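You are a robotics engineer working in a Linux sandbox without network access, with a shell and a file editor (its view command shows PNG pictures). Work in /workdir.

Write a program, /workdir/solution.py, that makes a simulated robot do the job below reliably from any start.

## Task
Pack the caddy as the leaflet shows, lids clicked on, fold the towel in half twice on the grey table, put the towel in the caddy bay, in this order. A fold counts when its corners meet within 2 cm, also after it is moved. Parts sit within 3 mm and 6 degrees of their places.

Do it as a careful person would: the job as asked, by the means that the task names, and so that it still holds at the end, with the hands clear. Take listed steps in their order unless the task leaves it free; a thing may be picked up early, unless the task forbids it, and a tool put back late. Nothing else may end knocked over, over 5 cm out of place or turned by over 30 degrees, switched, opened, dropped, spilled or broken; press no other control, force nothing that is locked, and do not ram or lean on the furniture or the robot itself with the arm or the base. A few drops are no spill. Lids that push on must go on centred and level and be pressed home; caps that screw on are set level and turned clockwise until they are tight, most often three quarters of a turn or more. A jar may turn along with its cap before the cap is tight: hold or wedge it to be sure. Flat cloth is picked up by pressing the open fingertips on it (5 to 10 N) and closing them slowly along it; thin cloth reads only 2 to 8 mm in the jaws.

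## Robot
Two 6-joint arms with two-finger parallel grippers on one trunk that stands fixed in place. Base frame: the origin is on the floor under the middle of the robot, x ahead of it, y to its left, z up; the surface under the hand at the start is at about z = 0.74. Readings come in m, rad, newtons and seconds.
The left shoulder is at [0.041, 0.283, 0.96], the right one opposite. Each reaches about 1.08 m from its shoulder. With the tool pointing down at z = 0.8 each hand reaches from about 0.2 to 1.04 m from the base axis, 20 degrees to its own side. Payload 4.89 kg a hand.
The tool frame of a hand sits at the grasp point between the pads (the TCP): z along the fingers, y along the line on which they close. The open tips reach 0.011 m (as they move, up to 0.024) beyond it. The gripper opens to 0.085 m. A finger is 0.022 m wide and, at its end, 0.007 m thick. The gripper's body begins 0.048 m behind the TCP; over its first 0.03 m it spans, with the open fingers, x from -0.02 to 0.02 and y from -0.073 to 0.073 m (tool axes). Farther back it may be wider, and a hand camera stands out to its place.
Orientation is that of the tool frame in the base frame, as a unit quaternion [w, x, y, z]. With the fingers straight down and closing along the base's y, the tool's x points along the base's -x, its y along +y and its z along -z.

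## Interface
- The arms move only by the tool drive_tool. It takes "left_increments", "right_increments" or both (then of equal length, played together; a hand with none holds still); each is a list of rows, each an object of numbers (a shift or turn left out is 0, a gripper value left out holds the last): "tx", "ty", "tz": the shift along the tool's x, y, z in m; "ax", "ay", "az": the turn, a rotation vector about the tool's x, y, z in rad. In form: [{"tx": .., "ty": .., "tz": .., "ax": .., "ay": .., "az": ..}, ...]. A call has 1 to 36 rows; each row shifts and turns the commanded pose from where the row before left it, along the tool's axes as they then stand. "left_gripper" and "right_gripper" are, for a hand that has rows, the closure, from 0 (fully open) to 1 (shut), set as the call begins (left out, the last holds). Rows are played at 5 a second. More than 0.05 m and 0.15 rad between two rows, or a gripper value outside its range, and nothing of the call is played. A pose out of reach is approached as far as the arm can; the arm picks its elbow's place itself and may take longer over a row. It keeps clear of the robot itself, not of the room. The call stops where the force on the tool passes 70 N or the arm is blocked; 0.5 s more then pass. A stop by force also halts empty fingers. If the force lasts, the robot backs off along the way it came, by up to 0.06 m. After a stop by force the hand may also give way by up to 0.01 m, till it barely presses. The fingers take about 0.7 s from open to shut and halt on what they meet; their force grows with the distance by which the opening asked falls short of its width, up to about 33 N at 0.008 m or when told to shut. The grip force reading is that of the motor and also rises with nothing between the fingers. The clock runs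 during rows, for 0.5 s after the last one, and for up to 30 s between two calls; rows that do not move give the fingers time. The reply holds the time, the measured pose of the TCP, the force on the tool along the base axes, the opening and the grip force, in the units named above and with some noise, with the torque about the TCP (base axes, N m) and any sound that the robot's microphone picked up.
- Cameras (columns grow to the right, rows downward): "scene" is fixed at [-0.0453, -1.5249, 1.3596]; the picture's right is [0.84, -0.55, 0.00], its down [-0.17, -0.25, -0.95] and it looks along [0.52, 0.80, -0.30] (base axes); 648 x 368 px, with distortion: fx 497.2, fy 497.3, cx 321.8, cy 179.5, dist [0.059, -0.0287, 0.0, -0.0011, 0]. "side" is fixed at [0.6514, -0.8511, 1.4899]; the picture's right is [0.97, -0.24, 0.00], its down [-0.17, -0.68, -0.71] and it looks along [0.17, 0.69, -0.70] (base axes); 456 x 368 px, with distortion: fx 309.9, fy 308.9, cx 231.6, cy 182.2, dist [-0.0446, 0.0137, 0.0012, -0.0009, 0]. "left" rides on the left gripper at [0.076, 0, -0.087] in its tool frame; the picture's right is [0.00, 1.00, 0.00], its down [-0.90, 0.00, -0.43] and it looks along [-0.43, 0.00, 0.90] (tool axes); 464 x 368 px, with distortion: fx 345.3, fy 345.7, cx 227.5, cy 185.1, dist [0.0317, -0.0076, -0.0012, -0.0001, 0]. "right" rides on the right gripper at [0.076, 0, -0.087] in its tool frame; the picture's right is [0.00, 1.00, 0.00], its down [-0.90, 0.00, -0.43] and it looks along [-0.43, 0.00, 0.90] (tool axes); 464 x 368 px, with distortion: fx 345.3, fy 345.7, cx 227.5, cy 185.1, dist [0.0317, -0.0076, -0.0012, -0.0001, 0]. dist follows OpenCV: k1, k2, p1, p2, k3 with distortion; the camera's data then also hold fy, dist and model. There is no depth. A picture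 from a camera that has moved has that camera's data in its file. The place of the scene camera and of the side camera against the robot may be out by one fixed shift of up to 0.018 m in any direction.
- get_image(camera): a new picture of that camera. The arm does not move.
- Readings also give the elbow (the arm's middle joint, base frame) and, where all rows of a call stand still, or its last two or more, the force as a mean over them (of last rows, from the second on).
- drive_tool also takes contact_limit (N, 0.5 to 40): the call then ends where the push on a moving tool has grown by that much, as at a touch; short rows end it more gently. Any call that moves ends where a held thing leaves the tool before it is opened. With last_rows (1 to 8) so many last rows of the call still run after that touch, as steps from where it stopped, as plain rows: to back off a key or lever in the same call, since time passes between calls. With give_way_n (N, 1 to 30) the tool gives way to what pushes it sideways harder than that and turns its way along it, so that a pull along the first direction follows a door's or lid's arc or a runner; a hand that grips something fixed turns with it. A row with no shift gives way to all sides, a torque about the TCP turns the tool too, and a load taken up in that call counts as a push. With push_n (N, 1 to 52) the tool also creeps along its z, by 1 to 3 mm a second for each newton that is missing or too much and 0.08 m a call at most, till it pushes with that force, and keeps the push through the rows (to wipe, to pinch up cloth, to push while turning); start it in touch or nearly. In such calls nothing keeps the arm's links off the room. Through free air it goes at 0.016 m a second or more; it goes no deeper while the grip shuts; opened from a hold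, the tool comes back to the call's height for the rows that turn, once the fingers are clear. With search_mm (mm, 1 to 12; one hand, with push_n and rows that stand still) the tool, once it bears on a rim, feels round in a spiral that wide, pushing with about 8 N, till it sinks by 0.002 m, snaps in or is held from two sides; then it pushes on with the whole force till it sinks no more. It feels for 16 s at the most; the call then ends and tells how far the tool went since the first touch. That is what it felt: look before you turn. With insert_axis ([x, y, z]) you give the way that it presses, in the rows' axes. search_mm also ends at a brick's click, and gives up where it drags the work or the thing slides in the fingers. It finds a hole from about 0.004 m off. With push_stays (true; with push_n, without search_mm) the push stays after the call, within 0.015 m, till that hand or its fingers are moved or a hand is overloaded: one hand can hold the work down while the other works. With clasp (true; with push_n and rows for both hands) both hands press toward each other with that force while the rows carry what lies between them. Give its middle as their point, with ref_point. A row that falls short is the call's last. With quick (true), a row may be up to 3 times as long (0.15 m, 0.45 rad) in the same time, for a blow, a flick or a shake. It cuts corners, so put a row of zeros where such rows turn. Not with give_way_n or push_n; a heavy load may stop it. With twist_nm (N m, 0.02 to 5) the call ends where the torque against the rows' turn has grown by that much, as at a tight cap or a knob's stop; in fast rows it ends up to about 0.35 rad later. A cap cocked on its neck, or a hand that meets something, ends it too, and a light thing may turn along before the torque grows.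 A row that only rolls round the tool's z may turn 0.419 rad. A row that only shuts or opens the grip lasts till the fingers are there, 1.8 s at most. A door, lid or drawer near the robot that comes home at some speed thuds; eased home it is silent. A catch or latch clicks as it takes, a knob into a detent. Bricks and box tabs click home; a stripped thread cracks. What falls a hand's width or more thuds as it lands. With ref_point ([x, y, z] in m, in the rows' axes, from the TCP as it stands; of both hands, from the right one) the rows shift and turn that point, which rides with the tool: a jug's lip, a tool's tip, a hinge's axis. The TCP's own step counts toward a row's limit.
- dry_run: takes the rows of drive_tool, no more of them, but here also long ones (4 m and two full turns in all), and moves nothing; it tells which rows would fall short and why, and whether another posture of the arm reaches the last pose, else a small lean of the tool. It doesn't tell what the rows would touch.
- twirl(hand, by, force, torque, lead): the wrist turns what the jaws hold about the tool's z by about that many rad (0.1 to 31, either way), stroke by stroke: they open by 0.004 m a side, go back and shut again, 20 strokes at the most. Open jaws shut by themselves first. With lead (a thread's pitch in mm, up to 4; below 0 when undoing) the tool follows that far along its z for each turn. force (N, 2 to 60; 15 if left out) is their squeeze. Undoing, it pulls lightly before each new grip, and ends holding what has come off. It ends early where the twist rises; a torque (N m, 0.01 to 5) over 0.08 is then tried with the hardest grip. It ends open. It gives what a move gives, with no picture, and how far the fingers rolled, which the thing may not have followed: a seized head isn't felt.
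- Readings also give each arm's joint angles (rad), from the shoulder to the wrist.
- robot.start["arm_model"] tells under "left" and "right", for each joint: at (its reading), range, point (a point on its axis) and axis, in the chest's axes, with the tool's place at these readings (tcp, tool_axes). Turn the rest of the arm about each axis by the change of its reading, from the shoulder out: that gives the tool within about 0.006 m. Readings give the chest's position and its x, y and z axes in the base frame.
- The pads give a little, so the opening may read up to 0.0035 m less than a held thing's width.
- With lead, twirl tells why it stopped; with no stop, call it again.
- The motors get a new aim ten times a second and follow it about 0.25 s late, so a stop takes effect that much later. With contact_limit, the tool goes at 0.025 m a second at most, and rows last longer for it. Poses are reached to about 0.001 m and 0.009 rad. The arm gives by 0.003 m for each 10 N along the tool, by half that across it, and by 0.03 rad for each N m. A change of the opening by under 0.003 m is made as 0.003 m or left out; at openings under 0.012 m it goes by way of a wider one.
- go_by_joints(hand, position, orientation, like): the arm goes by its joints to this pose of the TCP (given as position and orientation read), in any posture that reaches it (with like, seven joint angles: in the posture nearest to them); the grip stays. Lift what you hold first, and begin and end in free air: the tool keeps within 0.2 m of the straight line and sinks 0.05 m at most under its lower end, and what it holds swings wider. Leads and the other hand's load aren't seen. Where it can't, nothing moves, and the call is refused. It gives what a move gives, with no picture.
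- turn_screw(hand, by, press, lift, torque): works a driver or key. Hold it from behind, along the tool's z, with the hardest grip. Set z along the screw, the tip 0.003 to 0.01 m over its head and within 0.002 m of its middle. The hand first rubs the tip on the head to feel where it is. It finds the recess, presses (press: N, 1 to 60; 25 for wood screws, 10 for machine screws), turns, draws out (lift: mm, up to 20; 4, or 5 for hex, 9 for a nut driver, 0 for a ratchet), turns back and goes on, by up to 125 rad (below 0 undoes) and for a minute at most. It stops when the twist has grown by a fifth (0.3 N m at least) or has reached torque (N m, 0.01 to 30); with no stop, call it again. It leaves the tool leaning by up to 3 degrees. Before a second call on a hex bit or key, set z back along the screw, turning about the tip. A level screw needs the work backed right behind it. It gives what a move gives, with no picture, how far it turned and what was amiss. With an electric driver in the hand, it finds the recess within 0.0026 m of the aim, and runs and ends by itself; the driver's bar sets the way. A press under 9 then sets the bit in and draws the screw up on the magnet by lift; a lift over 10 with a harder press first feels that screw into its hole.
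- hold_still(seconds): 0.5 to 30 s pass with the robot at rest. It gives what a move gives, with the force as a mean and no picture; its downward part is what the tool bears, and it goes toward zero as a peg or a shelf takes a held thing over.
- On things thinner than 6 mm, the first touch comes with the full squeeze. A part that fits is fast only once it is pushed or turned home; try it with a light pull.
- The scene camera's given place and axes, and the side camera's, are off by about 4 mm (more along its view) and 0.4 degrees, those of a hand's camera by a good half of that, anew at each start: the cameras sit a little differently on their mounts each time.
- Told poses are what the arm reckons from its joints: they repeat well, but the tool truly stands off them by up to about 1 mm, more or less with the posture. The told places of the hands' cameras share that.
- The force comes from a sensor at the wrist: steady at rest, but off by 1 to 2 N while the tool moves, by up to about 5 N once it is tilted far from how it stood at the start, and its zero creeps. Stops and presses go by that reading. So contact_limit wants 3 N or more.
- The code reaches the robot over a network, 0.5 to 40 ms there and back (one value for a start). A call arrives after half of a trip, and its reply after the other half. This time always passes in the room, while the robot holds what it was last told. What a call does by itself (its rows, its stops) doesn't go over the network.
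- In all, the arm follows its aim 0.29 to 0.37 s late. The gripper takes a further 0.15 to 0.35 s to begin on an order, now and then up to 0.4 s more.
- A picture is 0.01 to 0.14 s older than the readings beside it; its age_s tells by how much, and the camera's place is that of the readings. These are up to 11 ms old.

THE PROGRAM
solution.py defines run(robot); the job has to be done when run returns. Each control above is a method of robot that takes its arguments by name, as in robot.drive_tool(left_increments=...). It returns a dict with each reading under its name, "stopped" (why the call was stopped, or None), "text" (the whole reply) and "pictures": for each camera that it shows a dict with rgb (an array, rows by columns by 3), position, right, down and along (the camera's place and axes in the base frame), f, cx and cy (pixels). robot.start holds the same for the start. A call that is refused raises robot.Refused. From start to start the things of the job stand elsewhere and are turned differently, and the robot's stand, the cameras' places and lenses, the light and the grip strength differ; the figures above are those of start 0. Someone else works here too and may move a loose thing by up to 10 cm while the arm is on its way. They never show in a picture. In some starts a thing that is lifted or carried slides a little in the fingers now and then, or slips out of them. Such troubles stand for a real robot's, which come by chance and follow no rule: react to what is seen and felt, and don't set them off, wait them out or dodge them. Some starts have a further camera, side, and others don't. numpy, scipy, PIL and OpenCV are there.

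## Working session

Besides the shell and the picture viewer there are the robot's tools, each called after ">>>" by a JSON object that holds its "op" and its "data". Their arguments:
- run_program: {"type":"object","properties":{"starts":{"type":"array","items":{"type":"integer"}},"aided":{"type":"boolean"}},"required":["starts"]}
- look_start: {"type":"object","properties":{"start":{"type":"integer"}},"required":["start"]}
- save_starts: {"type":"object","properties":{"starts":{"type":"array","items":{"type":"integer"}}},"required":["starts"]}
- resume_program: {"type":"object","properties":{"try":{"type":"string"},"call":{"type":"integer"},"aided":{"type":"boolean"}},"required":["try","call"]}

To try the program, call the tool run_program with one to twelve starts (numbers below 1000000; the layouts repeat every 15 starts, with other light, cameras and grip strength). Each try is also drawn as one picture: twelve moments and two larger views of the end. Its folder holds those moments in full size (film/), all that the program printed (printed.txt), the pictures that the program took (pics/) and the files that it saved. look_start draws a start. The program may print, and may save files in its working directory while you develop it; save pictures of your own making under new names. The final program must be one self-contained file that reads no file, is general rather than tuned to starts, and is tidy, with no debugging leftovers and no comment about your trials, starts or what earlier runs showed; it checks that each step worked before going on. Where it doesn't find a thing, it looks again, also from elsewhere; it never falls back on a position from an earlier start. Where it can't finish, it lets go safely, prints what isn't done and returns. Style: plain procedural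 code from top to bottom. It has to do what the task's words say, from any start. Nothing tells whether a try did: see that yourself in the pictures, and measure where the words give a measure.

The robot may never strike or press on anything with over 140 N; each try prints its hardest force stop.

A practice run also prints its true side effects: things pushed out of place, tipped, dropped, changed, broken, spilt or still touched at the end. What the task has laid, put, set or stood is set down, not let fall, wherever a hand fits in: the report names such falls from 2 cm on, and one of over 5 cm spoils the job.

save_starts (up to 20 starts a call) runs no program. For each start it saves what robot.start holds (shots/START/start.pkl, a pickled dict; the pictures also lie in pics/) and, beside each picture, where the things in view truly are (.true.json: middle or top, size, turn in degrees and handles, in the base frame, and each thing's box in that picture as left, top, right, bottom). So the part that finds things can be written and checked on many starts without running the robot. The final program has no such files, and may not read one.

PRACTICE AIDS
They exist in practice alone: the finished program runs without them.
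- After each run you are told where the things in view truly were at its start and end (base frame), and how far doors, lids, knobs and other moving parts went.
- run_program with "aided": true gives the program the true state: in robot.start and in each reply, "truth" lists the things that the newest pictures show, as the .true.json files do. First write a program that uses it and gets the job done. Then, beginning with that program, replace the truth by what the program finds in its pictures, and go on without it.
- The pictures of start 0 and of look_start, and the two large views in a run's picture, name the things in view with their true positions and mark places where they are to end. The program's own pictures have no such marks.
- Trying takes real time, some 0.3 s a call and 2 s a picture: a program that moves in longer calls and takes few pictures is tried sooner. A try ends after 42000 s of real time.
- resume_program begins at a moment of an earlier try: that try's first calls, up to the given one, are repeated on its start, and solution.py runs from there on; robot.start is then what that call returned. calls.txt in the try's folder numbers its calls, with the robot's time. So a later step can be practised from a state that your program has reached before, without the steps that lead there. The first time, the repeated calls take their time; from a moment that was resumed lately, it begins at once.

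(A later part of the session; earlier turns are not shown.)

```bash
cd /workdir && cat src/c_vision.py
```

```text
# ---------------------------------------------------------------- seeing

def make_view(picture, hand, pose, opening):
    """A picture without distortion or colour cast, with its camera and what the fingers hide."""
    lens = np.array([[picture["f"], 0, picture["cx"]], [0, picture.get("fy", picture["f"]), picture["cy"]],
                     [0, 0, 1.0]])
    size = picture["rgb"].shape[1::-1]
    maps = cv2.initUndistortRectifyMap(lens, np.array(picture.get("dist", np.zeros(5)), float), None, lens,
                                       size, cv2.CV_32FC1)
    rgb = cv2.remap(picture["rgb"].astype(np.float32), *maps, cv2.INTER_CUBIC, borderMode=cv2.BORDER_REPLICATE)
    view = {"hand": hand, "lens": lens, "size": size, "position": np.array(picture["position"], float),
            "axes": np.array([picture["right"], picture["down"], picture["along"]], float)}
    view["clear"] = np.zeros(size[::-1], np.uint8)
    view["clear"][3:-3, 3:-3] = 1
    for side in (-1, 1):
        finger = [(x * half, side * (opening / 2 + y), tip_reach(opening) + z) for x in (-1, 1)
                  for half, y, z in ((0.013, -0.002, 0.001), (0.013, 0.009, 0.001), (0.014, 0.021, -0.025),
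                                     (0.018, 0.062 - opening / 3, -0.06), (0.013, -0.003, -0.06))]
        corners = project(view, pose[:3] + np.array(finger) @ tool_axes(pose).T)
        cv2.fillConvexPoly(view["clear"], cv2.convexHull(corners.astype(np.int32)), 0)
    if hand not in state["white"]:
        pixels = cv2.blur(rgb, (5, 5))[view["clear"] > 0]
        top = pixels.max(1)
        grey = np.median(pixels[(pixels.min(1) > 0.78 * top) & (top > 50) & (top < 235)], axis=0)
        state["white"][hand] = (grey / grey.mean()).astype(np.float32)
    view["rgb"] = np.maximum(rgb, 0) / state["white"][hand]
    view["grey"] = view["rgb"].mean(2)
    view["hsv"] = cv2.cvtColor(cv2.GaussianBlur(view["rgb"], (0, 0), 0.8), cv2.COLOR_RGB2HSV)
    return view


def look(hand):
    picture = state["robot"].get_image(camera=hand)["pictures"][hand]
    return make_view(picture, hand, pose_of(hand), float(reading(hand, "opening")))


def camera(view):
    """Position and axes of the view's camera, put right by what is known of its mount."""
    mount = state["mount"][view["hand"]]
    return view["position"] + mount[:3] @ view["axes"], Rotation.from_rotvec(mount[3:]).as_matrix() @ view["axes"]


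def project(view, points):
    position, axes = camera(view)
    seen = (np.asarray(points, float) - position) @ (view["lens"] @ axes).T
    return seen[..., :2] / np.maximum(seen[..., 2:], 0.01)


def on_level(view, pixels, z):
    """Where the lines of sight through pixels meet the level plane at height z."""
    position, axes = camera(view)
    pixels = np.asarray(pixels, float)
    sight = np.concatenate([pixels, np.ones_like(pixels[..., :1])], -1) @ np.linalg.inv(view["lens"] @ axes).T
    return (position + sight * (z - position[2]) / np.minimum(sight[..., 2:], -1e-6))[..., :2]


def sample(image, pixels):
    pixels = np.asarray(pixels, np.float32)
    flat = pixels.reshape(-1, pixels.shape[-2], 2)
    values = cv2.remap(image.astype(np.float32), flat[..., 0], flat[..., 1], cv2.INTER_LINEAR)
    return values.reshape(pixels.shape[:-1] + image.shape[2:])


def plan_grid(middle, half_x, half_y, cell):
    """Table points as a picture: x grows with the row and y with the column."""
    xs, ys = (np.arange(-half, half, cell) for half in (half_x, half_y))
    return np.stack(np.meshgrid(xs + middle[0], ys + middle[1], indexing="ij"), -1)


def plan_view(view, image, grid, z):
    return sample(image, project(view, np.dstack([grid, np.full(grid.shape[:2], z)])))


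def painted(view, colour):
    hue, tolerance, least, most = PAINT[colour]
    h, s, v = cv2.split(view["hsv"])
    return ((np.abs(wrapped(h - hue, 360)) < tolerance) & (s > least) & (s <= most) & (v > 14)
            & (view["clear"] > 0)).astype(np.uint8)


def tint(view, colour):
    """How much of a colour each pixel has, in a measure that mixes evenly across a blurred edge."""
    pure = cv2.cvtColor(np.array([[[PAINT[colour][0], 1, 1]]], np.float32), cv2.COLOR_HSV2RGB)[0, 0]
    return view["rgb"] @ unit(pure - pure.mean())


def blobs(mask, least):
    """The pixels (column, row) of each patch of a mask, the largest first."""
    count, labels, stats, _ = cv2.connectedComponentsWithStats(mask.astype(np.uint8))
    order = sorted(range(1, count), key=lambda k: -stats[k, cv2.CC_STAT_AREA])
    return [np.argwhere(labels == k)[:, ::-1] for k in order if stats[k, cv2.CC_STAT_AREA] >= least]


def disc_mean(image, radius):
    reach = int(np.ceil(radius))
    disc = (np.hypot(*np.mgrid[-reach:reach + 1, -reach:reach + 1]) <= radius).astype(np.float32)
    return cv2.filter2D(image.astype(np.float32), -1, disc / disc.sum(), borderType=cv2.BORDER_CONSTANT)


# A shape is a list of convex parts; each part is given by the closed loops that span it.

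def loop(corners, spacing):
    corners = np.array(corners, float)
    return np.concatenate([np.linspace(a, b, max(1, int(length(b - a) / spacing)), endpoint=False)
                           for a, b in zip(corners, np.roll(corners, -1, 0))])


def box_part(x0, x1, y0, y1, heights, spacing):
    return [loop([(x0, y0, z), (x1, y0, z), (x1, y1, z), (x0, y1, z)], spacing) for z in heights]


def round_shape(profile):
    angles = np.arange(60) * np.pi / 30
    rings = [np.c_[radius * heading(angles).T, np.full(60, z)] for radius, z in profile]
    return [[a, b] for a, b in zip(rings, rings[1:])]


def caddy_shape():
    return [box_part(-0.096, 0.1, -0.1375, 0.1375, (TABLE, BAY_TOP), 0.005),
            box_part(0.094, 0.165, -0.1375, 0.1375, (TABLE, ROW_TOP), 0.005),
            box_part(-0.064, 0.0134, -0.1925, -0.135, (TABLE, TABLE + 0.0125), 0.005)]


def bottle_shape(foot):
    profile = [(0.028, z) for z in np.arange(0.003, 0.065, 0.01)]
    profile += [(0.027, 0.072), (0.025, 0.087), (0.027, 0.102), (0.028, 0.112), (NECK / 2, 0.124),
                (NECK / 2, 0.132), (NECK / 2, BOTTLE_HEIGHT)]
    return round_shape([(radius, foot + z) for radius, z in profile])


def lid_shape(foot):
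    return round_shape([(LID_WIDTH / 2, foot), (LID_WIDTH / 2, foot + LID_HEIGHT - 0.001)])


def display_shape(foot):
    return [box_part(DISPLAY_X - 0.0083, DISPLAY_X + 0.0083, -0.0174, 0.0174, [foot + WATCH_HEIGHT], 0.001)]


def divider_shape(foot):
    """The bright upper edge of a divider: its top and the two bevels."""
    edge = [(-0.0315, 0.056), (-0.0157, DIVIDER_HEIGHT), (0.0157, DIVIDER_HEIGHT), (0.0315, 0.056)]
    return [[loop([(x0, -0.0015, foot + z0), (x1, -0.0015, foot + z1), (x1, 0.0015, foot + z1),
                   (x0, 0.0015, foot + z0)], 0.0007)] for (x0, z0), (x1, z1) in zip(edge, edge[1:])]


def outline(view, shape, place):
    """The points of a shape on its outline in a view, and the outward direction there."""
    fine = 3
    filled = np.zeros((view["size"][1] * fine, view["size"][0] * fine), np.uint8)
    points, ahead = [], []
    for part in shape:
        corners = (project(view, placed(place, np.concatenate(part))) + 0.5) * fine - 0.5
        cv2.fillConvexPoly(filled, cv2.convexHull(np.round(corners * 16).astype(np.int32)), 1, shift=4)
        for ring in part:
            points.append((ring + np.roll(ring, -1, 0)) / 2)
            ahead.append(np.roll(ring, -1, 0))
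    points, ahead = np.concatenate(points), np.concatenate(ahead)
    pixels = project(view, placed(place, points))
    normals = unit(project(view, placed(place, ahead)) - pixels)[:, ::-1] * [1, -1]
    outer, inner = (sample(filled, (pixels + way * 0.7 * normals + 0.5) * fine - 0.5) > 0.5 for way in (1, -1))
    normals[outer] *= -1
    keep = (outer != inner) & (sample(view["clear"], pixels) > 0.99)
    return points[keep], pixels[keep], normals[keep]


def find_edges(view, colour, pixels, normals, search):
    """How far out along each normal the thing ends, in pixels; not a number where that isn't seen.

    The thing is known by its colour or by being "light" or "dark" against what is around it.
    """
    steps = np.arange(-search - 2, search + 2.01, 0.5)
    lines = pixels[:, None] + steps[:, None] * normals[:, None]
    image = tint(view, colour) if colour in PAINT else view["grey"] * (1 if colour == "light" else -1)
    profile = sample(cv2.GaussianBlur(image, (0, 0), 0.7), lines)
    fall = (profile[:, :-2] - profile[:, 2:]) * (sample(view["clear"], lines)[:, 1:-1] > 0.99)
    if colour in PAINT:
        mask = painted(view, colour)
        inside, outside = (sample(mask, lines[:, 1:-1] + way * 2.5 * normals[:, None]) for way in (-1, 1))
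        allowed = (inside > 0.5) & (outside < 0.5)
    else:
        allowed = np.ones(fall.shape, bool)
    allowed[:, :2] = allowed[:, -2:] = False
    rows = np.arange(len(pixels))
    best = np.clip(np.argmax(fall * allowed, 1), 1, fall.shape[1] - 2)
    before, peak, after = (fall[rows, best + k] for k in (-1, 0, 1))
    offsets = steps[best + 1] + 0.25 * (after - before) / np.maximum(2 * peak - before - after, 1e-6)
    good = allowed[rows, best] & (peak >= np.maximum(before, after)) & (peak > (1.5 if colour in PAINT else 3.0))
    return np.where(good, offsets - 0.3 * (colour in PAINT), np.nan)


def fit(views, shape, colour, place, searches=(12, 5, 2.5), free="xyh"):
    """Fit a shape's outline to the edges in views.

    What may change: x, y, the heading (h), the height (z) and the mount of the views' camera (m).
    Gives the place, the change of height and the share of the outline that lies on an edge.
    """
    hand = views[0]["hand"]
    values = np.array([*place, 0.0, *state["mount"][hand]])
    chosen = np.array([name in free for name in "xyhzmmmmmm"])
    expected = np.array([0.05, 0.05, 0.3, 0.02, 0.003, 0.003, 0.003, 0.006, 0.006, 0.006])
    centre = np.array([*place, 0.0, *np.zeros(6)])
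    share = 0.0

    def misses(trial, marks):
        values[chosen] = trial
        state["mount"][hand] = values[4:].copy()
        return np.concatenate([((project(view, placed(values, points + [0, 0, values[3]])) - edges) * normals).sum(1)
                               for view, points, edges, normals in marks] + [((values - centre) / expected)[chosen]])

    for search in searches:
        marks, total = [], 0
        lifted = [[ring + [0, 0, values[3]] for ring in part] for part in shape]
        for view in views:
            points, pixels, normals = outline(view, lifted, values)
            if len(points) < 10:
                continue
            offsets = find_edges(view, colour, pixels, normals, search)
            seen = ~np.isnan(offsets)
            total += len(points)
            marks.append((view, points[seen] - [0, 0, values[3]], (pixels + offsets[:, None] * normals)[seen],
                          normals[seen]))
        if sum(len(mark[1]) for mark in marks) < 12:
            return values[:3], values[3], 0.0
        best = least_squares(misses, values[chosen], args=(marks,), loss="cauchy", f_scale=search / 4,
                             x_scale=expected[chosen], max_nfev=25).x
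        share = np.sum(np.abs(misses(best, marks)[:-chosen.sum()]) < 1.5) / total
    return values[:3], values[3], share


# ---------------------------------------------------------------- finding the things

def table_grid(cell):
    return plan_grid((0.87, -0.12), 0.3, 0.78, cell)


def ground(point):
    """The height of the table, or of the caddy's floor, at a point."""
    point = relative(state["caddy"], point)
    inside = np.all(np.abs(point - (0.034, 0.0)) < (0.129, 0.136)) or np.all(np.abs(point - POCKET) < (0.036, 0.027))
    return CADDY_FLOOR if inside else TABLE


def caddy_only(view):
    """The view without the bottles and lids that may stand before the caddy's outline."""
    covered = cv2.dilate(sum(painted(view, colour) for colour in COLOURS), np.ones((13, 13), np.uint8))
    return {**view, "clear": view["clear"] * (covered == 0)}


def find_caddy(view):
    """The caddy's place: blue just inside its outline and not just outside."""
    view, grid, guesses = caddy_only(view), table_grid(0.005), []
    blue, clear = (plan_view(view, image, grid, TABLE + 0.03) for image in (painted(view, "blue"), view["clear"]))
    for angle in np.arange(-30, 31, 4) * DEGREE:
        points = relative((0.0, 0.0, angle), plan_grid((0.0, 0.0), 0.25, 0.25, 0.005))
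        outside = (np.abs(points - (0.0345, 0.0)) - (0.1305, 0.1375)).max(-1)
        scores = cv2.filter2D(2 * blue - clear, -1, -np.sign(outside) * (np.abs(outside) < 0.03),
                              borderType=cv2.BORDER_CONSTANT)
        guesses.append((scores.max(), *grid[np.unravel_index(np.argmax(scores), scores.shape)], angle))
    place, _, share = fit([view], caddy_shape(), "blue", max(guesses)[1:], (16, 10, 5, 2.5))
    return place if share > 0.55 and len(outline(view, caddy_shape(), place)[0]) > 80 else None


def round_part(kind, foot):
    return bottle_shape(foot) if kind == "bottle" else lid_shape(foot)


def find_round(views, kind, colour):
    """The place of the bottle or the lid of a colour, outside the caddy's bottle row."""
    cell = 0.003
    grid = table_grid(cell)
    inside, seen, around = np.zeros((3, *grid.shape[:2]))
    for view in views:
        mask = painted(view, colour)
        for z in ((0.015, 0.045, 0.075, 0.11, 0.135) if kind == "bottle" else (0.01,)):
            paint, clear = (plan_view(view, image, grid, TABLE + z) for image in (mask, view["clear"]))
            inside += disc_mean(paint, 0.022 / cell)
            seen += disc_mean(clear, 0.022 / cell)
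            if kind == "lid":
                around += (25 * disc_mean(paint, 0.04 / cell) - 16 * disc_mean(paint, 0.032 / cell)) / 9
    score = (inside - 2 * around) / (seen + (1.0 if kind == "bottle" else 0.2))
    score[np.all(np.abs(relative(state["caddy"], grid) - (ROW_X, 0.0)) < (0.05, 0.15), axis=-1)] = 0
    for _ in range(3):
        point = grid[np.unravel_index(np.argmax(score), score.shape)]
        if score.max() < 0.4:
            break
        score[length(grid - point) < 0.03] = 0
        for view in views:
            place, _, share = fit([view], round_part(kind, ground(point)), colour, (*point, 0.0), (8, 4, 2.5), "xy")
            if share > 0.5 and length(place[:2] - point) < 0.015:
                return place
    return None


def find_watch(view, foot=TABLE):
    """The stopwatch's place, heading toward its buttons: a light display off the middle of a black case."""
    grid = table_grid(0.0015)
    grey, clear = (plan_view(view, image, grid, foot + WATCH_HEIGHT) for image in (view["grey"], view["clear"]))
    red = plan_view(view, tint(view, "red") * painted(view, "red"), grid, foot + WATCH_HEIGHT / 2)
    dark = cv2.morphologyEx(grey, cv2.MORPH_OPEN, cv2.getStructuringElement(cv2.MORPH_ELLIPSE, (15, 15)))
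    found = []
    for patch in blobs((grey > 1.7 * dark + 12) & (clear > 0.99), 130):
        middle, sides, angle = cv2.minAreaRect(grid[patch[:, 1], patch[:, 0]].astype(np.float32))
        if not (0.028 < max(sides) < 0.042 and 0.011 < min(sides) < 0.024):
            continue
        angle = angle * DEGREE + (np.pi / 2 if sides[0] > sides[1] else 0.0)
        signs = []
        for way in (angle, angle + np.pi):
            ahead, aside = np.moveaxis(relative((*middle, way), grid), -1, 0)
            buttons = np.hypot(ahead - 0.024, np.abs(aside) - 0.0105) < 0.005
            beyond_case = (np.abs(ahead - 0.034) < 0.004) & (np.abs(aside) < 0.01)
            signs.append(red[buttons].max(initial=0) + grey[beyond_case].sum() / 70)
        angle += np.pi * np.argmax(signs)
        place, _, share = fit([view], display_shape(foot), "light",
                              (*(middle - DISPLAY_X * heading(angle)), wrapped(angle)), (4, 2.5))
        if share > 0.7:
            found.append((max(signs) - min(signs), place))
    return max(found, key=lambda item: item[0])[1] if found else None


def find_rack(view):
    """The place of the wooden rack behind the caddy, heading along its grooves."""
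    grid = table_grid(0.002)
    wood = plan_view(view, painted(view, "brown"), grid, TABLE + 0.015) > 0.5
    wood = cv2.morphologyEx(wood.astype(np.uint8), cv2.MORPH_CLOSE, np.ones((9, 9), np.uint8))
    for patch in blobs(cv2.morphologyEx(wood, cv2.MORPH_OPEN, np.ones((9, 9), np.uint8)), 400):
        middle, sides, angle = cv2.minAreaRect(grid[patch[:, 1], patch[:, 0]].astype(np.float32))
        if 0.06 < max(sides) < 0.13 and 0.025 < min(sides) < 0.07:
            return np.array([*middle, wrapped(angle * DEGREE + (np.pi / 2 if sides[0] > sides[1] else 0.0), np.pi)])
    return None


def find_dividers(view, rack):
    """The places of the dividers in a view along the rack: thin light edges of a known course."""
    xs = np.linspace(-0.03, 0.03, 21)
    course = np.c_[xs, 0 * xs, CADDY_FLOOR + DIVIDER_HEIGHT - np.maximum(np.abs(xs) - 0.0157, 0) * 1.27]
    grid = plan_grid((0.0, 0.0), 0.036, 0.06, 0.001)
    grey = cv2.GaussianBlur(view["grey"], (0, 0), 1.0)
    angles = rack[2] + np.arange(-12, 13, 3) * DEGREE
    scores = []
    for angle in angles:
        points = np.pad(placed(rack, grid), ((0, 0), (0, 0), (0, 1)))[:, :, None] + placed((0, 0, angle), course)
        across = np.array([*(0.0035 * heading(angle + np.pi / 2)), 0.0])
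        edge, *flanks = (sample(grey, project(view, points + side * across)) for side in (0, -1, 1))
        scores.append(np.tanh(5 * (edge / (np.maximum(*flanks) + 1) - 1)).mean(-1))
    scores, found = np.array(scores), []
    for _ in range(3):
        k, row, column = np.unravel_index(np.argmax(scores), scores.shape)
        if scores[k, row, column] < 0.25:
            break
        scores[:, np.abs(grid[..., 1] - grid[row, column, 1]) < 0.025] = 0
        place, _, share = fit([view], divider_shape(CADDY_FLOOR), "light", (*placed(rack, grid[row, column]), angles[k]),
                              (3, 2, 1.5))
        if share > 0.5:
            found.append(place)
    return sorted(found, key=lambda place: place[1])


def towel_plan(view, cell, z=TABLE + 0.005):
    """A plan of the table, and in it the mask of the towel and of what the view shows."""
    grid = plan_grid((0.8, 0.0), 0.35, 0.7, cell)
    mask = painted(view, "pink") & ((view["hsv"][..., 1] < 0.62) | (painted(view, "red") == 0))
    cloth, clear = (plan_view(view, image, grid, z) for image in (mask, view["clear"]))
    return grid, cv2.morphologyEx((cloth > 0.5).astype(np.uint8), cv2.MORPH_OPEN, np.ones((3, 3), np.uint8)), clear > 0.99


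def find_towel(view, cell):
    """Points all over the towel."""
    grid, cloth, _ = towel_plan(view, cell)
    patches = blobs(cloth, 0.008 / cell ** 2)
    return grid[patches[0][:, 1], patches[0][:, 0]] if patches else None


def towel_outline(view, z=TABLE + 0.005):
    """The towel's outline, anticlockwise in steps of a millimetre, and which of its points are truly seen."""
    grid, cloth, clear = towel_plan(view, 0.001, z)
    contours = cv2.findContours(cloth, cv2.RETR_EXTERNAL, cv2.CHAIN_APPROX_NONE)[0]
    contour = max(contours, key=cv2.contourArea, default=None)
    if contour is None or cv2.contourArea(contour) < 600:
        raise Trouble("can't see the towel")
    columns, rows = contour[:, 0].T
    points = uniform_filter1d(grid[rows, columns], 3, axis=0, mode="wrap")
    seen = cv2.erode(clear.astype(np.uint8), np.ones((7, 7), np.uint8))[rows, columns] > 0
    gone = np.concatenate([[0.0], np.cumsum(length(np.diff(points, axis=0)))])
    index = np.searchsorted(gone, np.arange(0.0, gone[-1], 0.001))
    return points[index], seen[index]


def towel_corners(points, seen, span=40):
    """The outward corners of an outline: the tip, the two edges' ways from it, its angle and its crookedness."""
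    before, after = np.roll(points, span // 2, 0) - points, np.roll(points, -(span // 2), 0) - points
    angles = (bearing(before.T) - bearing(after.T)) % (2 * np.pi)
    corners = []
    for k in np.flatnonzero((angles < 135 * DEGREE) & (angles <= minimum_filter1d(angles, span, mode="wrap"))):
        sides = [np.take(np.arange(len(points)), k + way * np.arange(6, span), mode="wrap") for way in (1, -1)]
        sides = [points[side[seen[side]]] for side in sides]
        if not seen[k] or min(map(len, sides)) < 12:
            continue
        lines = [np.linalg.svd(side - side.mean(0), full_matrices=False) for side in sides]
        ways = np.array([axes[0] * np.sign(axes[0] @ (side.mean(0) - points[k])) for side, (_, _, axes) in zip(sides, lines)])
        normals = np.array([axes[1] for _, _, axes in lines])
        tip = np.linalg.lstsq(normals, [normal @ side.mean(0) for normal, side in zip(normals, sides)], rcond=None)[0]
        corners.append({"tip": tip if length(tip - points[k]) < 0.006 else points[k], "ways": ways,
                        "angle": np.arccos(np.clip(ways[0] @ ways[1], -1, 1)), "index": k,
                        "crooked": max(spread[1] for _, spread, _ in lines) / np.sqrt(span) + length(tip - points[k]) / 5})
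    return corners


def read_leaflet(view):
    """The colours of the four round bottle tops in the leaflet's plan, from the robot's left."""
    blue = painted(view, "blue") | (view["grey"] < 0.45 * np.percentile(view["grey"], 90))
    spots = []
    for colour in COLOURS:
        hue, tolerance = PAINT[colour][:2]
        h, s, _ = cv2.split(view["hsv"])
        for patch in blobs((np.abs(wrapped(h - hue, 360)) < tolerance + 2) & (s > 0.45) & (view["clear"] > 0), 50):
            middle, radius = cv2.minEnclosingCircle(patch.astype(np.float32))
            ring = np.array(middle) + (1.2 * radius + 1) * heading(np.arange(24) * np.pi / 12).T
            if len(patch) > 0.55 * np.pi * radius ** 2 and sample(blue, ring).mean() > 0.5:
                spots.append((colour, np.array(middle), radius))
    for _, middle, radius in spots:
        row = [(on_level(view, pixel, TABLE)[1], colour) for colour, pixel, _ in spots
               if length(pixel - middle) < 9.5 * radius and abs(pixel[1] - middle[1]) < 1.5 * radius]
        if sorted(colour for _, colour in row) == sorted(COLOURS):
            return [colour for _, colour in sorted(row, reverse=True)]
    return None
```

```bash
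cd /workdir && cat src/d_pack.py
```

```text
# ---------------------------------------------------------------- keeping clear

def obstacles(without=None):
    """What stands on the table, as rounded upright blocks: x, y, heading, half sides, rounding, top."""
    caddy, rack = state["caddy"], state["rack"]
    parts = [(-0.0945, 0.0, 0.002, 0.1375, BAY_TOP), (0.0, 0.136, 0.096, 0.002, BAY_TOP),
             (0.0, -0.136, 0.096, 0.002, BAY_TOP), (ROW_X, 0.0, 0.0355, 0.1375, ROW_TOP),
             (ROW_X, 0.0, 0.02, PITCH, CADDY_FLOOR + DIVIDER_HEIGHT), (*POCKET, 0.039, 0.03, TABLE + 0.0125)]
    blocks = [(*placed(caddy, part[:2]), caddy[2], *part[2:4], 0.0, part[4]) for part in parts]
    blocks.append((*rack, 0.02, 0.047, 0.0, RACK_TOP))
    blocks += [(rack[0] + 0.1 + behind, rack[1] - 0.075, 0.0, 0.1, 0.225, 0.0, TABLE + height)
               for behind, height in ((0.095, 0.03), (0.12, 0.1), (0.15, 0.3))]
    blocks += [(*place, *SIZES[thing[0]][:3], ground(place) + SIZES[thing[0]][3])
               for thing, place in state["loose"].items() if thing != without]
    for kind, colour in state["stowed"]:
        if kind in ("bottle", "lid"):
            radius, top = (0.028, CADDY_FLOOR + BOTTLE_HEIGHT) if kind == "bottle" else (0.02, LID_SEAT + SPOUT_TOP)
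            blocks.append((*compartment(colour), 0.0, 0.0, radius, top))
    blocks += [(*point, 0.0, 0.0, 0.0, 0.02, TABLE + 0.05) for point in state["towel"]]
    return np.array(blocks)


def beside(blocks, points):
    """How far each point is from each block, seen from above."""
    offsets = points[..., None, :2] - blocks[:, :2]
    sides = np.stack([(offsets * heading(blocks[:, 2] + turn).T).sum(-1) for turn in (0.0, np.pi / 2)], -1)
    return length(np.maximum(np.abs(sides) - blocks[:, 3:5], 0.0)) - blocks[:, 5]


def hand_balls(opening):
    """The hand as balls (x, y, z, radius) in the tool frame; the last eight are the fingertips."""
    tip = tip_reach(opening)
    balls = [(0.0, 0.0, -0.09, 0.042), (0.0, 0.0, -0.14, 0.045), (0.0, 0.0, -0.19, 0.05), (0.0, 0.0, -0.242, 0.06),
             (0.082, 0.0, -0.095, 0.028), (0.045, 0.0, -0.115, 0.02)]
    for side in (-1, 1):
        balls += [(0.0, side * 0.05, -0.063, 0.023), (0.0, side * (opening / 4 + 0.031), -0.036, 0.017),
                  (0.0, side * (opening / 2 + 0.01), tip - 0.032, 0.013)]
    balls += [(x, side * (opening / 2 + 0.0035), tip - z, 0.005) for side in (-1, 1) for x in (-0.007, 0.007)
              for z in (0.004, 0.016)]
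    return np.array(balls)


def clearance(blocks, hand, pose, opening):
    """The least room between the hand with its wrist and the things or the table."""
    balls = hand_balls(opening)
    points = np.vstack([wrist_joints(hand, pose)[1:], pose[:3] + balls[:, :3] @ tool_axes(pose).T])
    radii = np.array([0.06, 0.06, *balls[:, 3]])
    level, above = beside(blocks, points), points[:, 2:] - blocks[:, 6]
    apart = np.where((level > 0) & (above > 0), np.hypot(level, above), np.maximum(level, above)).min(1)
    return min((apart - radii).min(), (points[:, 2] - radii - TABLE)[:-8].min())


def least_heights(poses, margin):
    """How high the TCP has to be at each pose for the hand and its load to pass over everything."""
    held = state["held"]
    blocks = obstacles(held["thing"])
    balls = np.vstack([hand_balls(held["width"])[:-4], held["load"]])
    offsets = balls[:, :3] @ np.swapaxes(tool_axes(poses), 1, 2)
    near = beside(blocks, poses[:, None, :3] + offsets) < balls[:, 3:] + margin
    under = np.array([*balls[:-1, 3], 0.0]) - offsets[..., 2]
    return np.maximum((np.where(near, blocks[:, 6], 0.0).max(-1) + under).max(-1), TABLE + under[:, -1]) + 0.015


def carry(goal):
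    """Take what a hand holds to a pose: low over the table, and round the things rather than over them."""
    hand = state["held"]["hand"]
    start = pose_of(hand)

    def poses_at(points):
        gone, left = length(points - start[:2]), length(points - goal[:2])
        poses = start + np.outer(gone / (gone + left + 1e-9), goal - start)
        poses[:, :2] = points
        return poses

    grid = plan_grid((start + goal) / 2, *(np.abs(goal - start)[:2] / 2 + 0.16), 0.01)
    points = grid.reshape(-1, 2)
    heights = np.concatenate([least_heights(poses_at(line), 0.02) for line in grid])
    too_far = length(points - PAN_AXIS[hand][:2]) - length(np.array([start, goal])[:, :2] - PAN_AXIS[hand][:2]).max()
    toll = 40 * (heights - heights.min()) + 100 * np.maximum(too_far, 0) + 100 * np.maximum(0.66 - points[:, 0], 0)
    first, last = (np.argmin(length(points - pose[:2])) for pose in (start, goal))
    links = cKDTree(points).query_pairs(0.015, output_type="ndarray").T
    costs = length(points[links[0]] - points[links[1]]) * (1 + toll[links].mean(0))
    onward = dijkstra(coo_matrix((costs, links), shape=(len(points),) * 2), False, last, True)[1]
    way = [first]
    while way[-1] != last:
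        way.append(onward[way[-1]])
    way = np.array([start[:2]] * 3 + list(points[way[1:-1]]) + [goal[:2]] * 3)
    poses = poses_at(np.vstack([start[:2], uniform_filter1d(way, 5, axis=0, mode="nearest")[1:-1], goal[:2]]))
    heights = maximum_filter1d(least_heights(poses, 0.008), 3)
    heights[-1] = max(heights[-1], goal[2])
    apart = length(poses[:, None, :2] - poses[:, :2])
    poses[:, 2] = (heights - 2 * apart).max(1)
    step = 0.016 if state["held"]["thing"][0] == "bottle" else 0.03
    move(hand, *(within_reach(hand, pose, 0.004) for pose in [*poses[:-1:2], poses[-1]]), step=step, rest=1)
    if abs(reading(hand, "opening") - state["held"]["width"]) > 0.006:
        state["held"] = None
        raise Trouble("what the hand held slipped out of the fingers")


def travel(hand, goal, height=0.96, **options):
    """Take an empty hand to a pose by way of a height at which it clears everything."""
    here = pose_of(hand)
    ways = [within_reach(hand, at_height(pose, height)) for pose in (here, goal) if pose[2] < height - 0.005]
    move(hand, *ways, goal, **options)


def overview_pose(hand):
    return pose_at((0.62, 0.30, 1.2), -35 * DEGREE, 5 * DEGREE) if hand == "left" else pose_at((0.7, -0.4, 1.2))


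# ---------------------------------------------------------------- taking stock

def lookouts():
    """Poses from which the right hand's camera sees the table, part by part."""
    return [pose_at((x, y, z), yaw * DEGREE, tilt * DEGREE) for x, y, z, yaw, tilt in (
        (0.70, -0.45, 1.2, 0, 0), (0.74, -0.16, 1.18, 0, 10), (0.72, -0.66, 1.18, 0, 5), (0.84, -0.3, 1.1, 20, 10),
        (0.66, -0.08, 1.15, 35, 10), (0.6, -0.35, 1.25, 0, -10))]


def search_for(name, finder, first=()):
    """Look from one pose after another until the finder makes out its thing."""
    for pose in [*first, *lookouts()]:
        travel("right", within_reach("right", pose), rest=1, opening=FULL_OPENING)
        found = finder(look("right"))
        if found is not None:
            return found
    raise Trouble(f"can't find the {name}")


def above_caddy(yaw=0.0):
    middle = placed(state["caddy"], (0.04, -0.01))
    return pose_at((*(middle - 0.04 * heading(yaw)), 1.1), yaw)


def calibrate():
    """See the caddy from three sides and from close by, and learn from it how the right camera sits."""
    views = []
    for pose in (above_caddy(np.pi / 2), above_caddy(), above_caddy(-np.pi / 2),
                 pose_at((*placed(state["caddy"], (0.1, 0.0)), 0.97), -np.pi / 2),
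                 pose_at((*placed(state["caddy"], (0.1, 0.0)), 0.97), state["caddy"][2])):
        move("right", pose, rest=2)
        views.append(look("right"))
    place, _, share = fit(views, caddy_shape(), "blue", state["caddy"], (12, 6, 3, 2), "xyhm")
    if share < 0.6:
        state["mount"]["right"] = np.zeros(6)
        raise Trouble("the views of the caddy don't agree")
    state["caddy"] = place


def track_caddy(view):
    """Make sure, as far as a view shows it, that the caddy stands where it was; a good view measures it anew."""
    view = caddy_only(view)
    shown = len(outline(view, caddy_shape(), state["caddy"])[0])
    place, _, share = fit([view], caddy_shape(), "blue", state["caddy"], (8, 4, 2.5))
    note("track", place - state["caddy"], shown, share)
    if shown > 25 and share < 0.3:
        raise Trouble("the caddy isn't where it was seen")
    if shown > 45 and share > 0.75:
        state["caddy"] = place


def refind_caddy():
    state["caddy"] = search_for("caddy", find_caddy, [above_caddy()])


def locate(things):
    """Look over the table until the things are seen, noting all that lies about; gives those that were."""
    views, seen = [look("left")], set()
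    towel = find_towel(views[0], 0.025)
    if towel is not None:
        state["towel"] = towel
    for pose in lookouts()[1:]:
        travel("right", within_reach("right", pose), rest=1, opening=FULL_OPENING)
        views = [look("right"), *views[-2:]]
        for thing in [(kind, colour) for kind in ("bottle", "lid") for colour in COLOURS] + [WATCH]:
            if thing not in state["stowed"] | seen:
                place = find_watch(views[0]) if thing == WATCH else find_round(views, *thing)
                if place is not None:
                    state["loose"][thing] = place
                    seen.add(thing)
        if seen.issuperset(things):
            break
    return [thing for thing in things if thing in seen]


# ---------------------------------------------------------------- dividers

def holding_divider(place, above=0.0):
    """The pose of the hand that holds an upright divider by its faces."""
    return tips_at((*place[:2], CADDY_FLOOR + DIVIDER_HEIGHT - DIVIDER_GRIP + above), place[2], 15 * DEGREE, 0.003)


def racked_dividers():
    rack = state["rack"]
    side_view = pose_at((*placed(rack, (-0.02, 0.0)), 0.94), rack[2] - np.pi / 2)
    travel("right", within_reach("right", side_view), rest=2, opening=FULL_OPENING)
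    return find_dividers(look("right"), rack)


def pick_divider(place):
    """Take a divider out of the rack and lift it clear of the others."""
    grasp = holding_divider(place)
    move("right", within_reach("right", at_height(grasp, 0.94)), raised(grasp, 0.04), opening=0.02, rest=1)
    again, _, share = fit([look("right")], divider_shape(CADDY_FLOOR), "light", place, (4, 2.5), "y")
    if share < 0.35 or length(again[:2] - place[:2]) > 0.002:
        raise Trouble("the divider isn't where it was seen")
    if feel("right", grasp, 6.0):
        raise Trouble("the fingers met something over the rack")
    settle("right", grasp)
    if not 0.0005 < set_jaws("right", 0.0) < 0.006:
        set_jaws("right", 0.02)
        raise Trouble("missed the divider")
    state["held"] = {"hand": "right", "thing": DIVIDER, "opening": 0.016, "groove": place}
    move("right", raised(grasp, 0.03), within_reach("right", raised(grasp, 0.088), 0.004), step=0.02)


def lower_divider(seat, rim):
    """Feel the held divider into the slot at a place, whose rim has this height, and let it go there."""
    entry = rim - CADDY_FLOOR
    for aside in ((0, 0), (-2, 0), (2, 0), (-4, 0), (4, 0), (0, -1.7), (0, 1.7), (-6, 0), (6, 0)):
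        place = (*placed(seat, np.array(aside) / 1000), seat[2])
        move("right", at_height(pose_of("right"), holding_divider(place, entry + 0.008)[2]),
             holding_divider(place, entry + 0.008), rest=1)
        settle("right", holding_divider(place, entry + 0.008))
        feel("right", holding_divider(place, entry - 0.012), 6.0, 0.002)
        note("divider at", aside, (pose_of("right") - holding_divider(seat, entry))[:3] * 1000, reading("right", "force"))
        if pose_of("right")[2] < holding_divider(place, entry - 0.0045)[2]:
            break
    else:
        raise Trouble("the divider doesn't enter its slot")
    feel("right", holding_divider(place, -0.006), 10.0, 0.005)
    if pose_of("right")[2] > holding_divider(seat, 0.0015)[2]:
        wait(["right"], 10, push_n=20, insert_axis=[float(value) for value in -tool_axes(pose_of("right"))[2]])
    short = pose_of("right")[2] - holding_divider(seat)[2]
    note("divider short", short, reading("right", "force"))
    if short > 0.012:
        raise Trouble("the divider sticks in its slot")
    release()
    move("right", at_height(pose_of("right"), 0.87))
    return short


def insert_divider(y):
    dividers = racked_dividers()
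    if not dividers:
        state["rack"] = search_for("rack", find_rack)
        raise Trouble("no divider seen in the rack")
    pick_divider(dividers[0])

    def seat():
        return np.array([*placed(state["caddy"], (ROW_X, y)), state["caddy"][2]])

    move("right", holding_divider(seat(), 0.088), holding_divider(seat(), 0.072), step=0.025, rest=1)
    track_caddy(look("right"))
    if lower_divider(seat(), ROW_TOP) > 0.0015:
        top = tips_at((*seat()[:2], CADDY_FLOOR + DIVIDER_HEIGHT), seat()[2], 0.0, 0.0)
        move("right", raised(top, 0.02), opening=0.0, rest=3)
        feel("right", raised(top, -0.006), 8.0, 0.002)
        note("divider top", pose_of("right")[2] - top[2])
        if pose_of("right")[2] > top[2] + 0.002:
            wait(["right"], 10, push_n=30)


# ---------------------------------------------------------------- picking up and setting down

def name_of(thing):
    return " ".join(thing[::-1])


def grasp_for(thing, place, yaw, tilt):
    """The pose that grasps a thing, the opening to come with and the width to be found."""
    point = place[:2]
    if thing[0] == "bottle":
        opening, width = 0.06, NECK
        ahead, z = 0.009 * np.sin(tilt), 0.127 + 0.009 * np.sin(tilt) ** 2
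    elif thing[0] == "lid":
        opening, width = 0.066, LID_WIDTH
        ahead, z = 0.012 * np.sin(tilt), 0.003 + 0.011 * abs(np.sin(tilt))
    else:
        across = abs(wrapped(yaw - place[2], np.pi)) < np.pi / 4
        opening, width = (0.066, WATCH_WIDTH) if across else (0.078, WATCH_LENGTH)
        ahead, z = 0.0, 0.003 + 0.011 * abs(np.sin(tilt)) if across or tilt else 0.0145
    return tips_at((*(point + ahead * heading(yaw)), ground(place) + z), yaw, tilt, width), opening, width


def plan_grasp(thing):
    """The cost, hand, yaw and tilt of the best grasp on a thing, and whether it can go into the caddy so."""
    place, blocks, plans = state["loose"][thing], obstacles(thing), []
    for hand in HANDS:
        outward = outward_yaw(hand, place)
        if thing == WATCH:
            ways = [(wrapped(place[2] + k * np.pi / 2), tilt) for k in range(4) for tilt in range(-48, 49, 8)]
        else:
            ways = [(outward + turn * DEGREE, tilt) for turn in range(-90, 91, 15)
                    for tilt in (0, 8, 16, 24, 32, 40, 44, 48, 52, 56, 60)]
            ways += [(outward + turn * DEGREE, -tilt) for turn in (-155, 155) for tilt in range(24, 61, 4)]
        for yaw, tilt in ways:
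            pose, opening, width = grasp_for(thing, place, yaw, tilt * DEGREE)
            spare = min(spare_reach(hand, pose), spare_reach(hand, backed(pose, 0.045)))
            if spare < 0.005 or abs(yaw) > 170 * DEGREE:
                continue
            room = min(clearance(blocks, hand, backed(pose, back), opening) for back in (0.0, 0.025, 0.05))
            direct = hand == "right" and (0 <= tilt <= 40 if thing[0] == "bottle" else tilt == 0 and width != WATCH_WIDTH)
            cost = (abs(tilt) + 10 * abs(yaw - outward) + 100 * (not direct) + 2000 * max(0.0, 0.016 - spare)
                    + 3000 * max(0.0, 0.015 - room) + 40000 * max(0.0, 0.004 - room))
            plans.append((cost, hand, yaw, tilt * DEGREE, direct))
    return min(plans, default=(np.inf, None, 0.0, 0.0, False))


def sight(view, thing):
    """A thing's place from close by, or None if it isn't about where it was."""
    place = state["loose"][thing]
    if thing == WATCH:
        fitted, _, share = fit([view], display_shape(ground(place)), "light", place, (12, 6, 2.5))
        return fitted if share > 0.7 else find_watch(view, ground(place))
    fitted, _, share = fit([view], round_part(thing[0], ground(place)), thing[1], place, (24, 10, 4, 2.5), "xy")
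    return fitted if share > 0.25 else find_round([view], *thing)


def close_on(hand, thing, place, yaw, tilt, opening=None):
    """Come down on a thing from just above it and grip it."""
    grasp, usual, width = grasp_for(thing, place, yaw, tilt)
    opening = opening or usual
    move(hand, backed(grasp, 0.035), opening=opening)
    if feel(hand, grasp, 5.0, 0.005):
        move(hand, backed(grasp, 0.045))
        raise Trouble(f"the fingers met something at the {name_of(thing)}")
    settle(hand, grasp)
    if not -0.0055 < set_jaws(hand, width - 0.008) - width < 0.006:
        set_jaws(hand, opening)
        move(hand, backed(grasp, 0.045))
        raise Trouble(f"missed the {name_of(thing)}")
    foot = (np.array([*place[:2], ground(place)]) - grasp[:3]) @ tool_axes(grasp)
    state["held"] = {"hand": hand, "thing": thing, "width": width, "opening": opening, "turn": yaw - place[2],
                     "tilt": tilt, "load": (*foot, np.hypot(*SIZES[thing[0]][:2]) + SIZES[thing[0]][2])}


def pick(thing):
    """Grasp a thing; True if it can go into the caddy in that grip."""
    for _ in range(4):
        _, hand, yaw, tilt, direct = plan_grasp(thing)
        if hand is None:
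            raise Trouble(f"the {name_of(thing)} is out of reach")
        other = HANDS[hand == "left"]
        if length((pose_of(other) - overview_pose(other))[:3]) > 0.01:
            travel(other, overview_pose(other))
        travel(hand, backed(grasp_for(thing, state["loose"][thing], yaw, tilt)[0], 0.045), opening=0.08, rest=1)
        place = sight(look(hand), thing)
        if place is None:
            raise Trouble(f"the {name_of(thing)} isn't where it was seen")
        change, state["loose"][thing] = place - state["loose"][thing], place
        if length(change[:2]) < 0.012 and abs(wrapped(change[2])) < 0.15:
            close_on(hand, thing, place, yaw + wrapped(change[2]), tilt)
            return direct
    raise Trouble(f"the {name_of(thing)} doesn't stay in place")


def release(opening=None):
    held, state["held"] = state["held"], None
    set_jaws(held["hand"], opening or held["opening"])
    state["loose"].pop(held["thing"], None)


def put_down():
    """Set what a hand holds on a free spot where the right hand can take it from straight above."""
    hand, thing, tilt = (state["held"][key] for key in ("hand", "thing", "tilt"))
    blocks, here = obstacles(thing), pose_of(hand)
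    spots = plan_grid((0.78, state["rack"][1] + 0.15), 0.1, 0.45, 0.01).reshape(-1, 2)
    room = np.minimum(beside(blocks, spots).min(1), 0.085)
    for spot in spots[np.argsort(0.05 * (length(spots - state["caddy"][:2]) + length(spots - here[:2])) - room)]:
        yaw = np.clip(here[5] + outward_yaw(hand, spot) - outward_yaw(hand, here), -170 * DEGREE, 170 * DEGREE)
        place = np.array([*spot, wrapped(yaw - state["held"]["turn"]) if thing == WATCH else 0.0])
        pose, opening, _ = grasp_for(thing, place, yaw, tilt)
        if (spare_reach("right", raised(grasp_for(thing, place, 0.0, 0.0)[0], 0.045)) > 0.025
                and spare_reach(hand, raised(pose, 0.1)) > 0.01 and clearance(blocks, hand, pose, opening) > 0.004):
            break
    else:
        raise Trouble("no free spot on the table")
    carry(raised(pose, 0.012))
    feel(hand, raised(pose, -0.015), 4.0)
    release()
    state["loose"][thing] = place
    move(hand, backed(pose_of(hand), 0.05))


def fetch(thing):
    """End with the thing in the right hand, in a grip that suits the caddy."""
    for _ in range(3):
        if pick(thing):
            return
        put_down()
    raise Trouble(f"no good grip on the {name_of(thing)}")


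# ---------------------------------------------------------------- bottles, lids and stopwatch

def compartment(colour, aside=(0.0, 0.0)):
    y = (1.5 - state["order"].index(colour)) * PITCH
    return np.array([*placed(state["caddy"], np.add((ROW_X, y), aside)), state["caddy"][2]])


def stow_bottle(colour):
    thing = ("bottle", colour)
    fetch(thing)
    tilt = state["held"]["tilt"]

    def standing(above=0.0):
        return raised(grasp_for(thing, compartment(colour), state["caddy"][2], tilt)[0], above)

    carry(standing(0.088))
    track_caddy(look("right"))
    move("right", standing(0.086))
    for last in (False, False, True):
        feel("right", standing(-0.008), 4.0, 0.005)
        note("bottle short", pose_of("right")[2] - standing()[2], reading("right", "force"))
        if pose_of("right")[2] > standing(0.015)[2]:
            move("right", standing(0.088), step=0.02)
            raise Trouble("the bottle doesn't go into its compartment")
        release(0.054)
        state["stowed"].add(thing)
        move("right", backed(standing(), 0.045), rest=1)
        place, _, share = fit([look("right")], bottle_shape(CADDY_FLOOR)[-4:], colour, compartment(colour),
                              (14, 5, 2.5), "xy")
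        off = relative(compartment(colour), place) * (share > 0.25)
        note("bottle off", off, share)
        state["mouth"][colour] = off
        if length(off) < 0.0018 or last:
            return
        close_on("right", thing, place, place[2], tilt, 0.054)
        move("right", raised(pose_of("right"), 0.003), standing(0.003), rest=1)
        settle("right", standing(0.003))


def press_lid(mouth):
    """Press a lid home with a fingertip on either side of its spout."""
    top = tips_at((*mouth[:2], LID_SEAT + LID_HEIGHT), mouth[2], 0.0, 0.024)
    move("right", raised(top, 0.01))
    set_jaws("right", 0.024)
    feel("right", raised(top, -0.006), 5.0, 0.002)
    note("lid top", pose_of("right")[2] - top[2], reading("right", "force"))
    for push in (25, 40, 52, 52):
        if "snap" not in state["heard"]:
            wait(["right"], 8, push_n=push)
            note("lid press", push, pose_of("right")[2] - top[2], reading("right", "force"))
    home = "snap" in state["heard"] or pose_of("right")[2] < top[2] + 0.0008
    follow({"right": [raised(top, 0.03)]}, openings={"right": 0.03})
    move("right", raised(top, 0.035))
    return home


def click_lid(colour):
    thing = ("lid", colour)
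    fetch(thing)

    def on_bottle(above=0.0):
        mouth = compartment(colour, state["mouth"][colour])
        return raised(grasp_for(thing, mouth, mouth[2], 0.0)[0], BOTTLE_HEIGHT + above)

    carry(on_bottle(0.02))
    track_caddy(look("right"))
    move("right", on_bottle(0.008), rest=1)
    settle("right", on_bottle(0.008))
    state["heard"] = ""
    feel("right", on_bottle(-0.018), 6.0, 0.002)
    note("lid touch", pose_of("right")[2] - on_bottle()[2], reading("right", "force"))
    wait(["right"], 6, push_n=16)
    note("lid push", pose_of("right")[2] - on_bottle()[2], reading("right", "force"))
    if not on_bottle(-0.022)[2] < pose_of("right")[2] < on_bottle(-0.005)[2]:
        move("right", on_bottle(0.02), step=0.01)
        raise Trouble("the lid doesn't go onto its bottle")
    release(0.058)
    state["stowed"].add(thing)
    if "snap" not in state["heard"] and not press_lid(compartment(colour, state["mouth"][colour])):
        print("Not done: no click from the", name_of(thing))


def stow_watch():
    state["loose"][WATCH] = search_for("stopwatch", find_watch)
    fetch(WATCH)
    turn = wrapped(state["held"]["turn"])

    def pocket(aside=0.0):
        return np.array([*placed(state["caddy"], np.add(POCKET, (0.0, aside))), state["caddy"][2]])

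    def lying(above=0.0, aside=0.0):
        return raised(grasp_for(WATCH, pocket(aside), pocket()[2] + turn, 0.0)[0], above)

    carry(lying(0.05, -0.006))
    meant, foot = pocket(-0.006), CADDY_FLOOR + pose_of("right")[2] - lying()[2]
    place, _, share = fit([look("right")], display_shape(foot), "light", meant, (12, 6, 2.5))
    note("watch in hand", place - meant, share)
    off = np.array([*(meant - place)[:2], 0.0, 0.0, 0.0, meant[2] - place[2]]) * (share > 0.6)
    if not feel("right", lying(0.016, -0.006) + off, 4.0):
        for aside in (0.0, -0.0015, 0.0015):
            move("right", lying(0.016, aside) + off, rest=1)
            settle("right", lying(0.016, aside) + off)
            feel("right", lying(-0.006, aside) + off, 4.0, 0.003)
            note("watch short", aside, pose_of("right")[2] - lying()[2], reading("right", "force"))
            if pose_of("right")[2] < lying(0.004)[2]:
                break
    if pose_of("right")[2] > lying(0.006)[2]:
        move("right", lying(0.05, -0.006), step=0.02)
        raise Trouble("the stopwatch doesn't go into its pocket")
    release()
    move("right", lying(0.06), rest=1)
    state["loose"][WATCH] = pocket()
    place = sight(look("right"), WATCH)
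    travel("right", above_caddy(), rest=1, opening=FULL_OPENING)
    track_caddy(look("right"))
    note("watch off", None if place is None else place - pocket())
    if place is None or length((place - pocket())[:2]) > 0.0025 or abs(wrapped(place[2] - pocket()[2])) > 5 * DEGREE:
        raise Trouble("the stopwatch doesn't lie right in its pocket")


def stow_next(kind, step):
    wanted = [(kind, colour) for colour in COLOURS if (kind, colour) not in state["stowed"]
              and (kind == "bottle" or ("bottle", colour) in state["stowed"])]
    if wanted:
        seen = locate(wanted)
        if not seen:
            raise Trouble(f"can't find a {kind}")
        step(min(seen, key=lambda thing: plan_grasp(thing)[0])[1])


def let_go():
    """Put whatever a hand holds down in a safe place."""
    try:
        if state["held"] and state["held"]["thing"] == DIVIDER:
            groove = state["held"]["groove"]
            move("right", at_height(pose_of("right"), holding_divider(groove, 0.088)[2]),
                 within_reach("right", holding_divider(groove, 0.088), 0.004), step=0.025)
            lower_divider(groove, RACK_TOP)
        elif state["held"]:
            put_down()
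    except Trouble:
        if state["held"]:
            feel(state["held"]["hand"], at_height(pose_of(state["held"]["hand"]), TABLE + 0.02), 4.0)
            release()


def attempt(step, *arguments, tries=5):
    for _ in range(tries):
        try:
            return step(*arguments)
        except Trouble as trouble:
            print("Trying again:", trouble)
            let_go()
            travel("left", overview_pose("left"))
            refind_caddy()
    raise Trouble("gave up after several tries")


def pack():
    move_hands({hand: [at_height(pose_of(hand), 1.1), overview_pose(hand)] for hand in HANDS},
               openings={hand: FULL_OPENING for hand in HANDS})
    state["caddy"] = search_for("caddy", find_caddy)
    attempt(calibrate)
    behind = pose_at((*placed(state["caddy"], (0.12, 0.02)), 1.05), 0.0, 15 * DEGREE)
    state["rack"] = search_for("rack", find_rack, [behind])
    reading_pose = pose_at((*placed(state["rack"], (-0.08, -0.06)), 1.03), 0.0, 30 * DEGREE)
    state["order"] = search_for("plan on the leaflet", read_leaflet,
                                [reading_pose, shifted(reading_pose, (0.04, -0.06, 0.0))])
    for y in (-PITCH, 0.0, PITCH):
        attempt(insert_divider, y)
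    for _ in COLOURS:
        attempt(stow_next, "bottle", stow_bottle)
    for _ in COLOURS:
        attempt(stow_next, "lid", click_lid)
    attempt(stow_watch)
```

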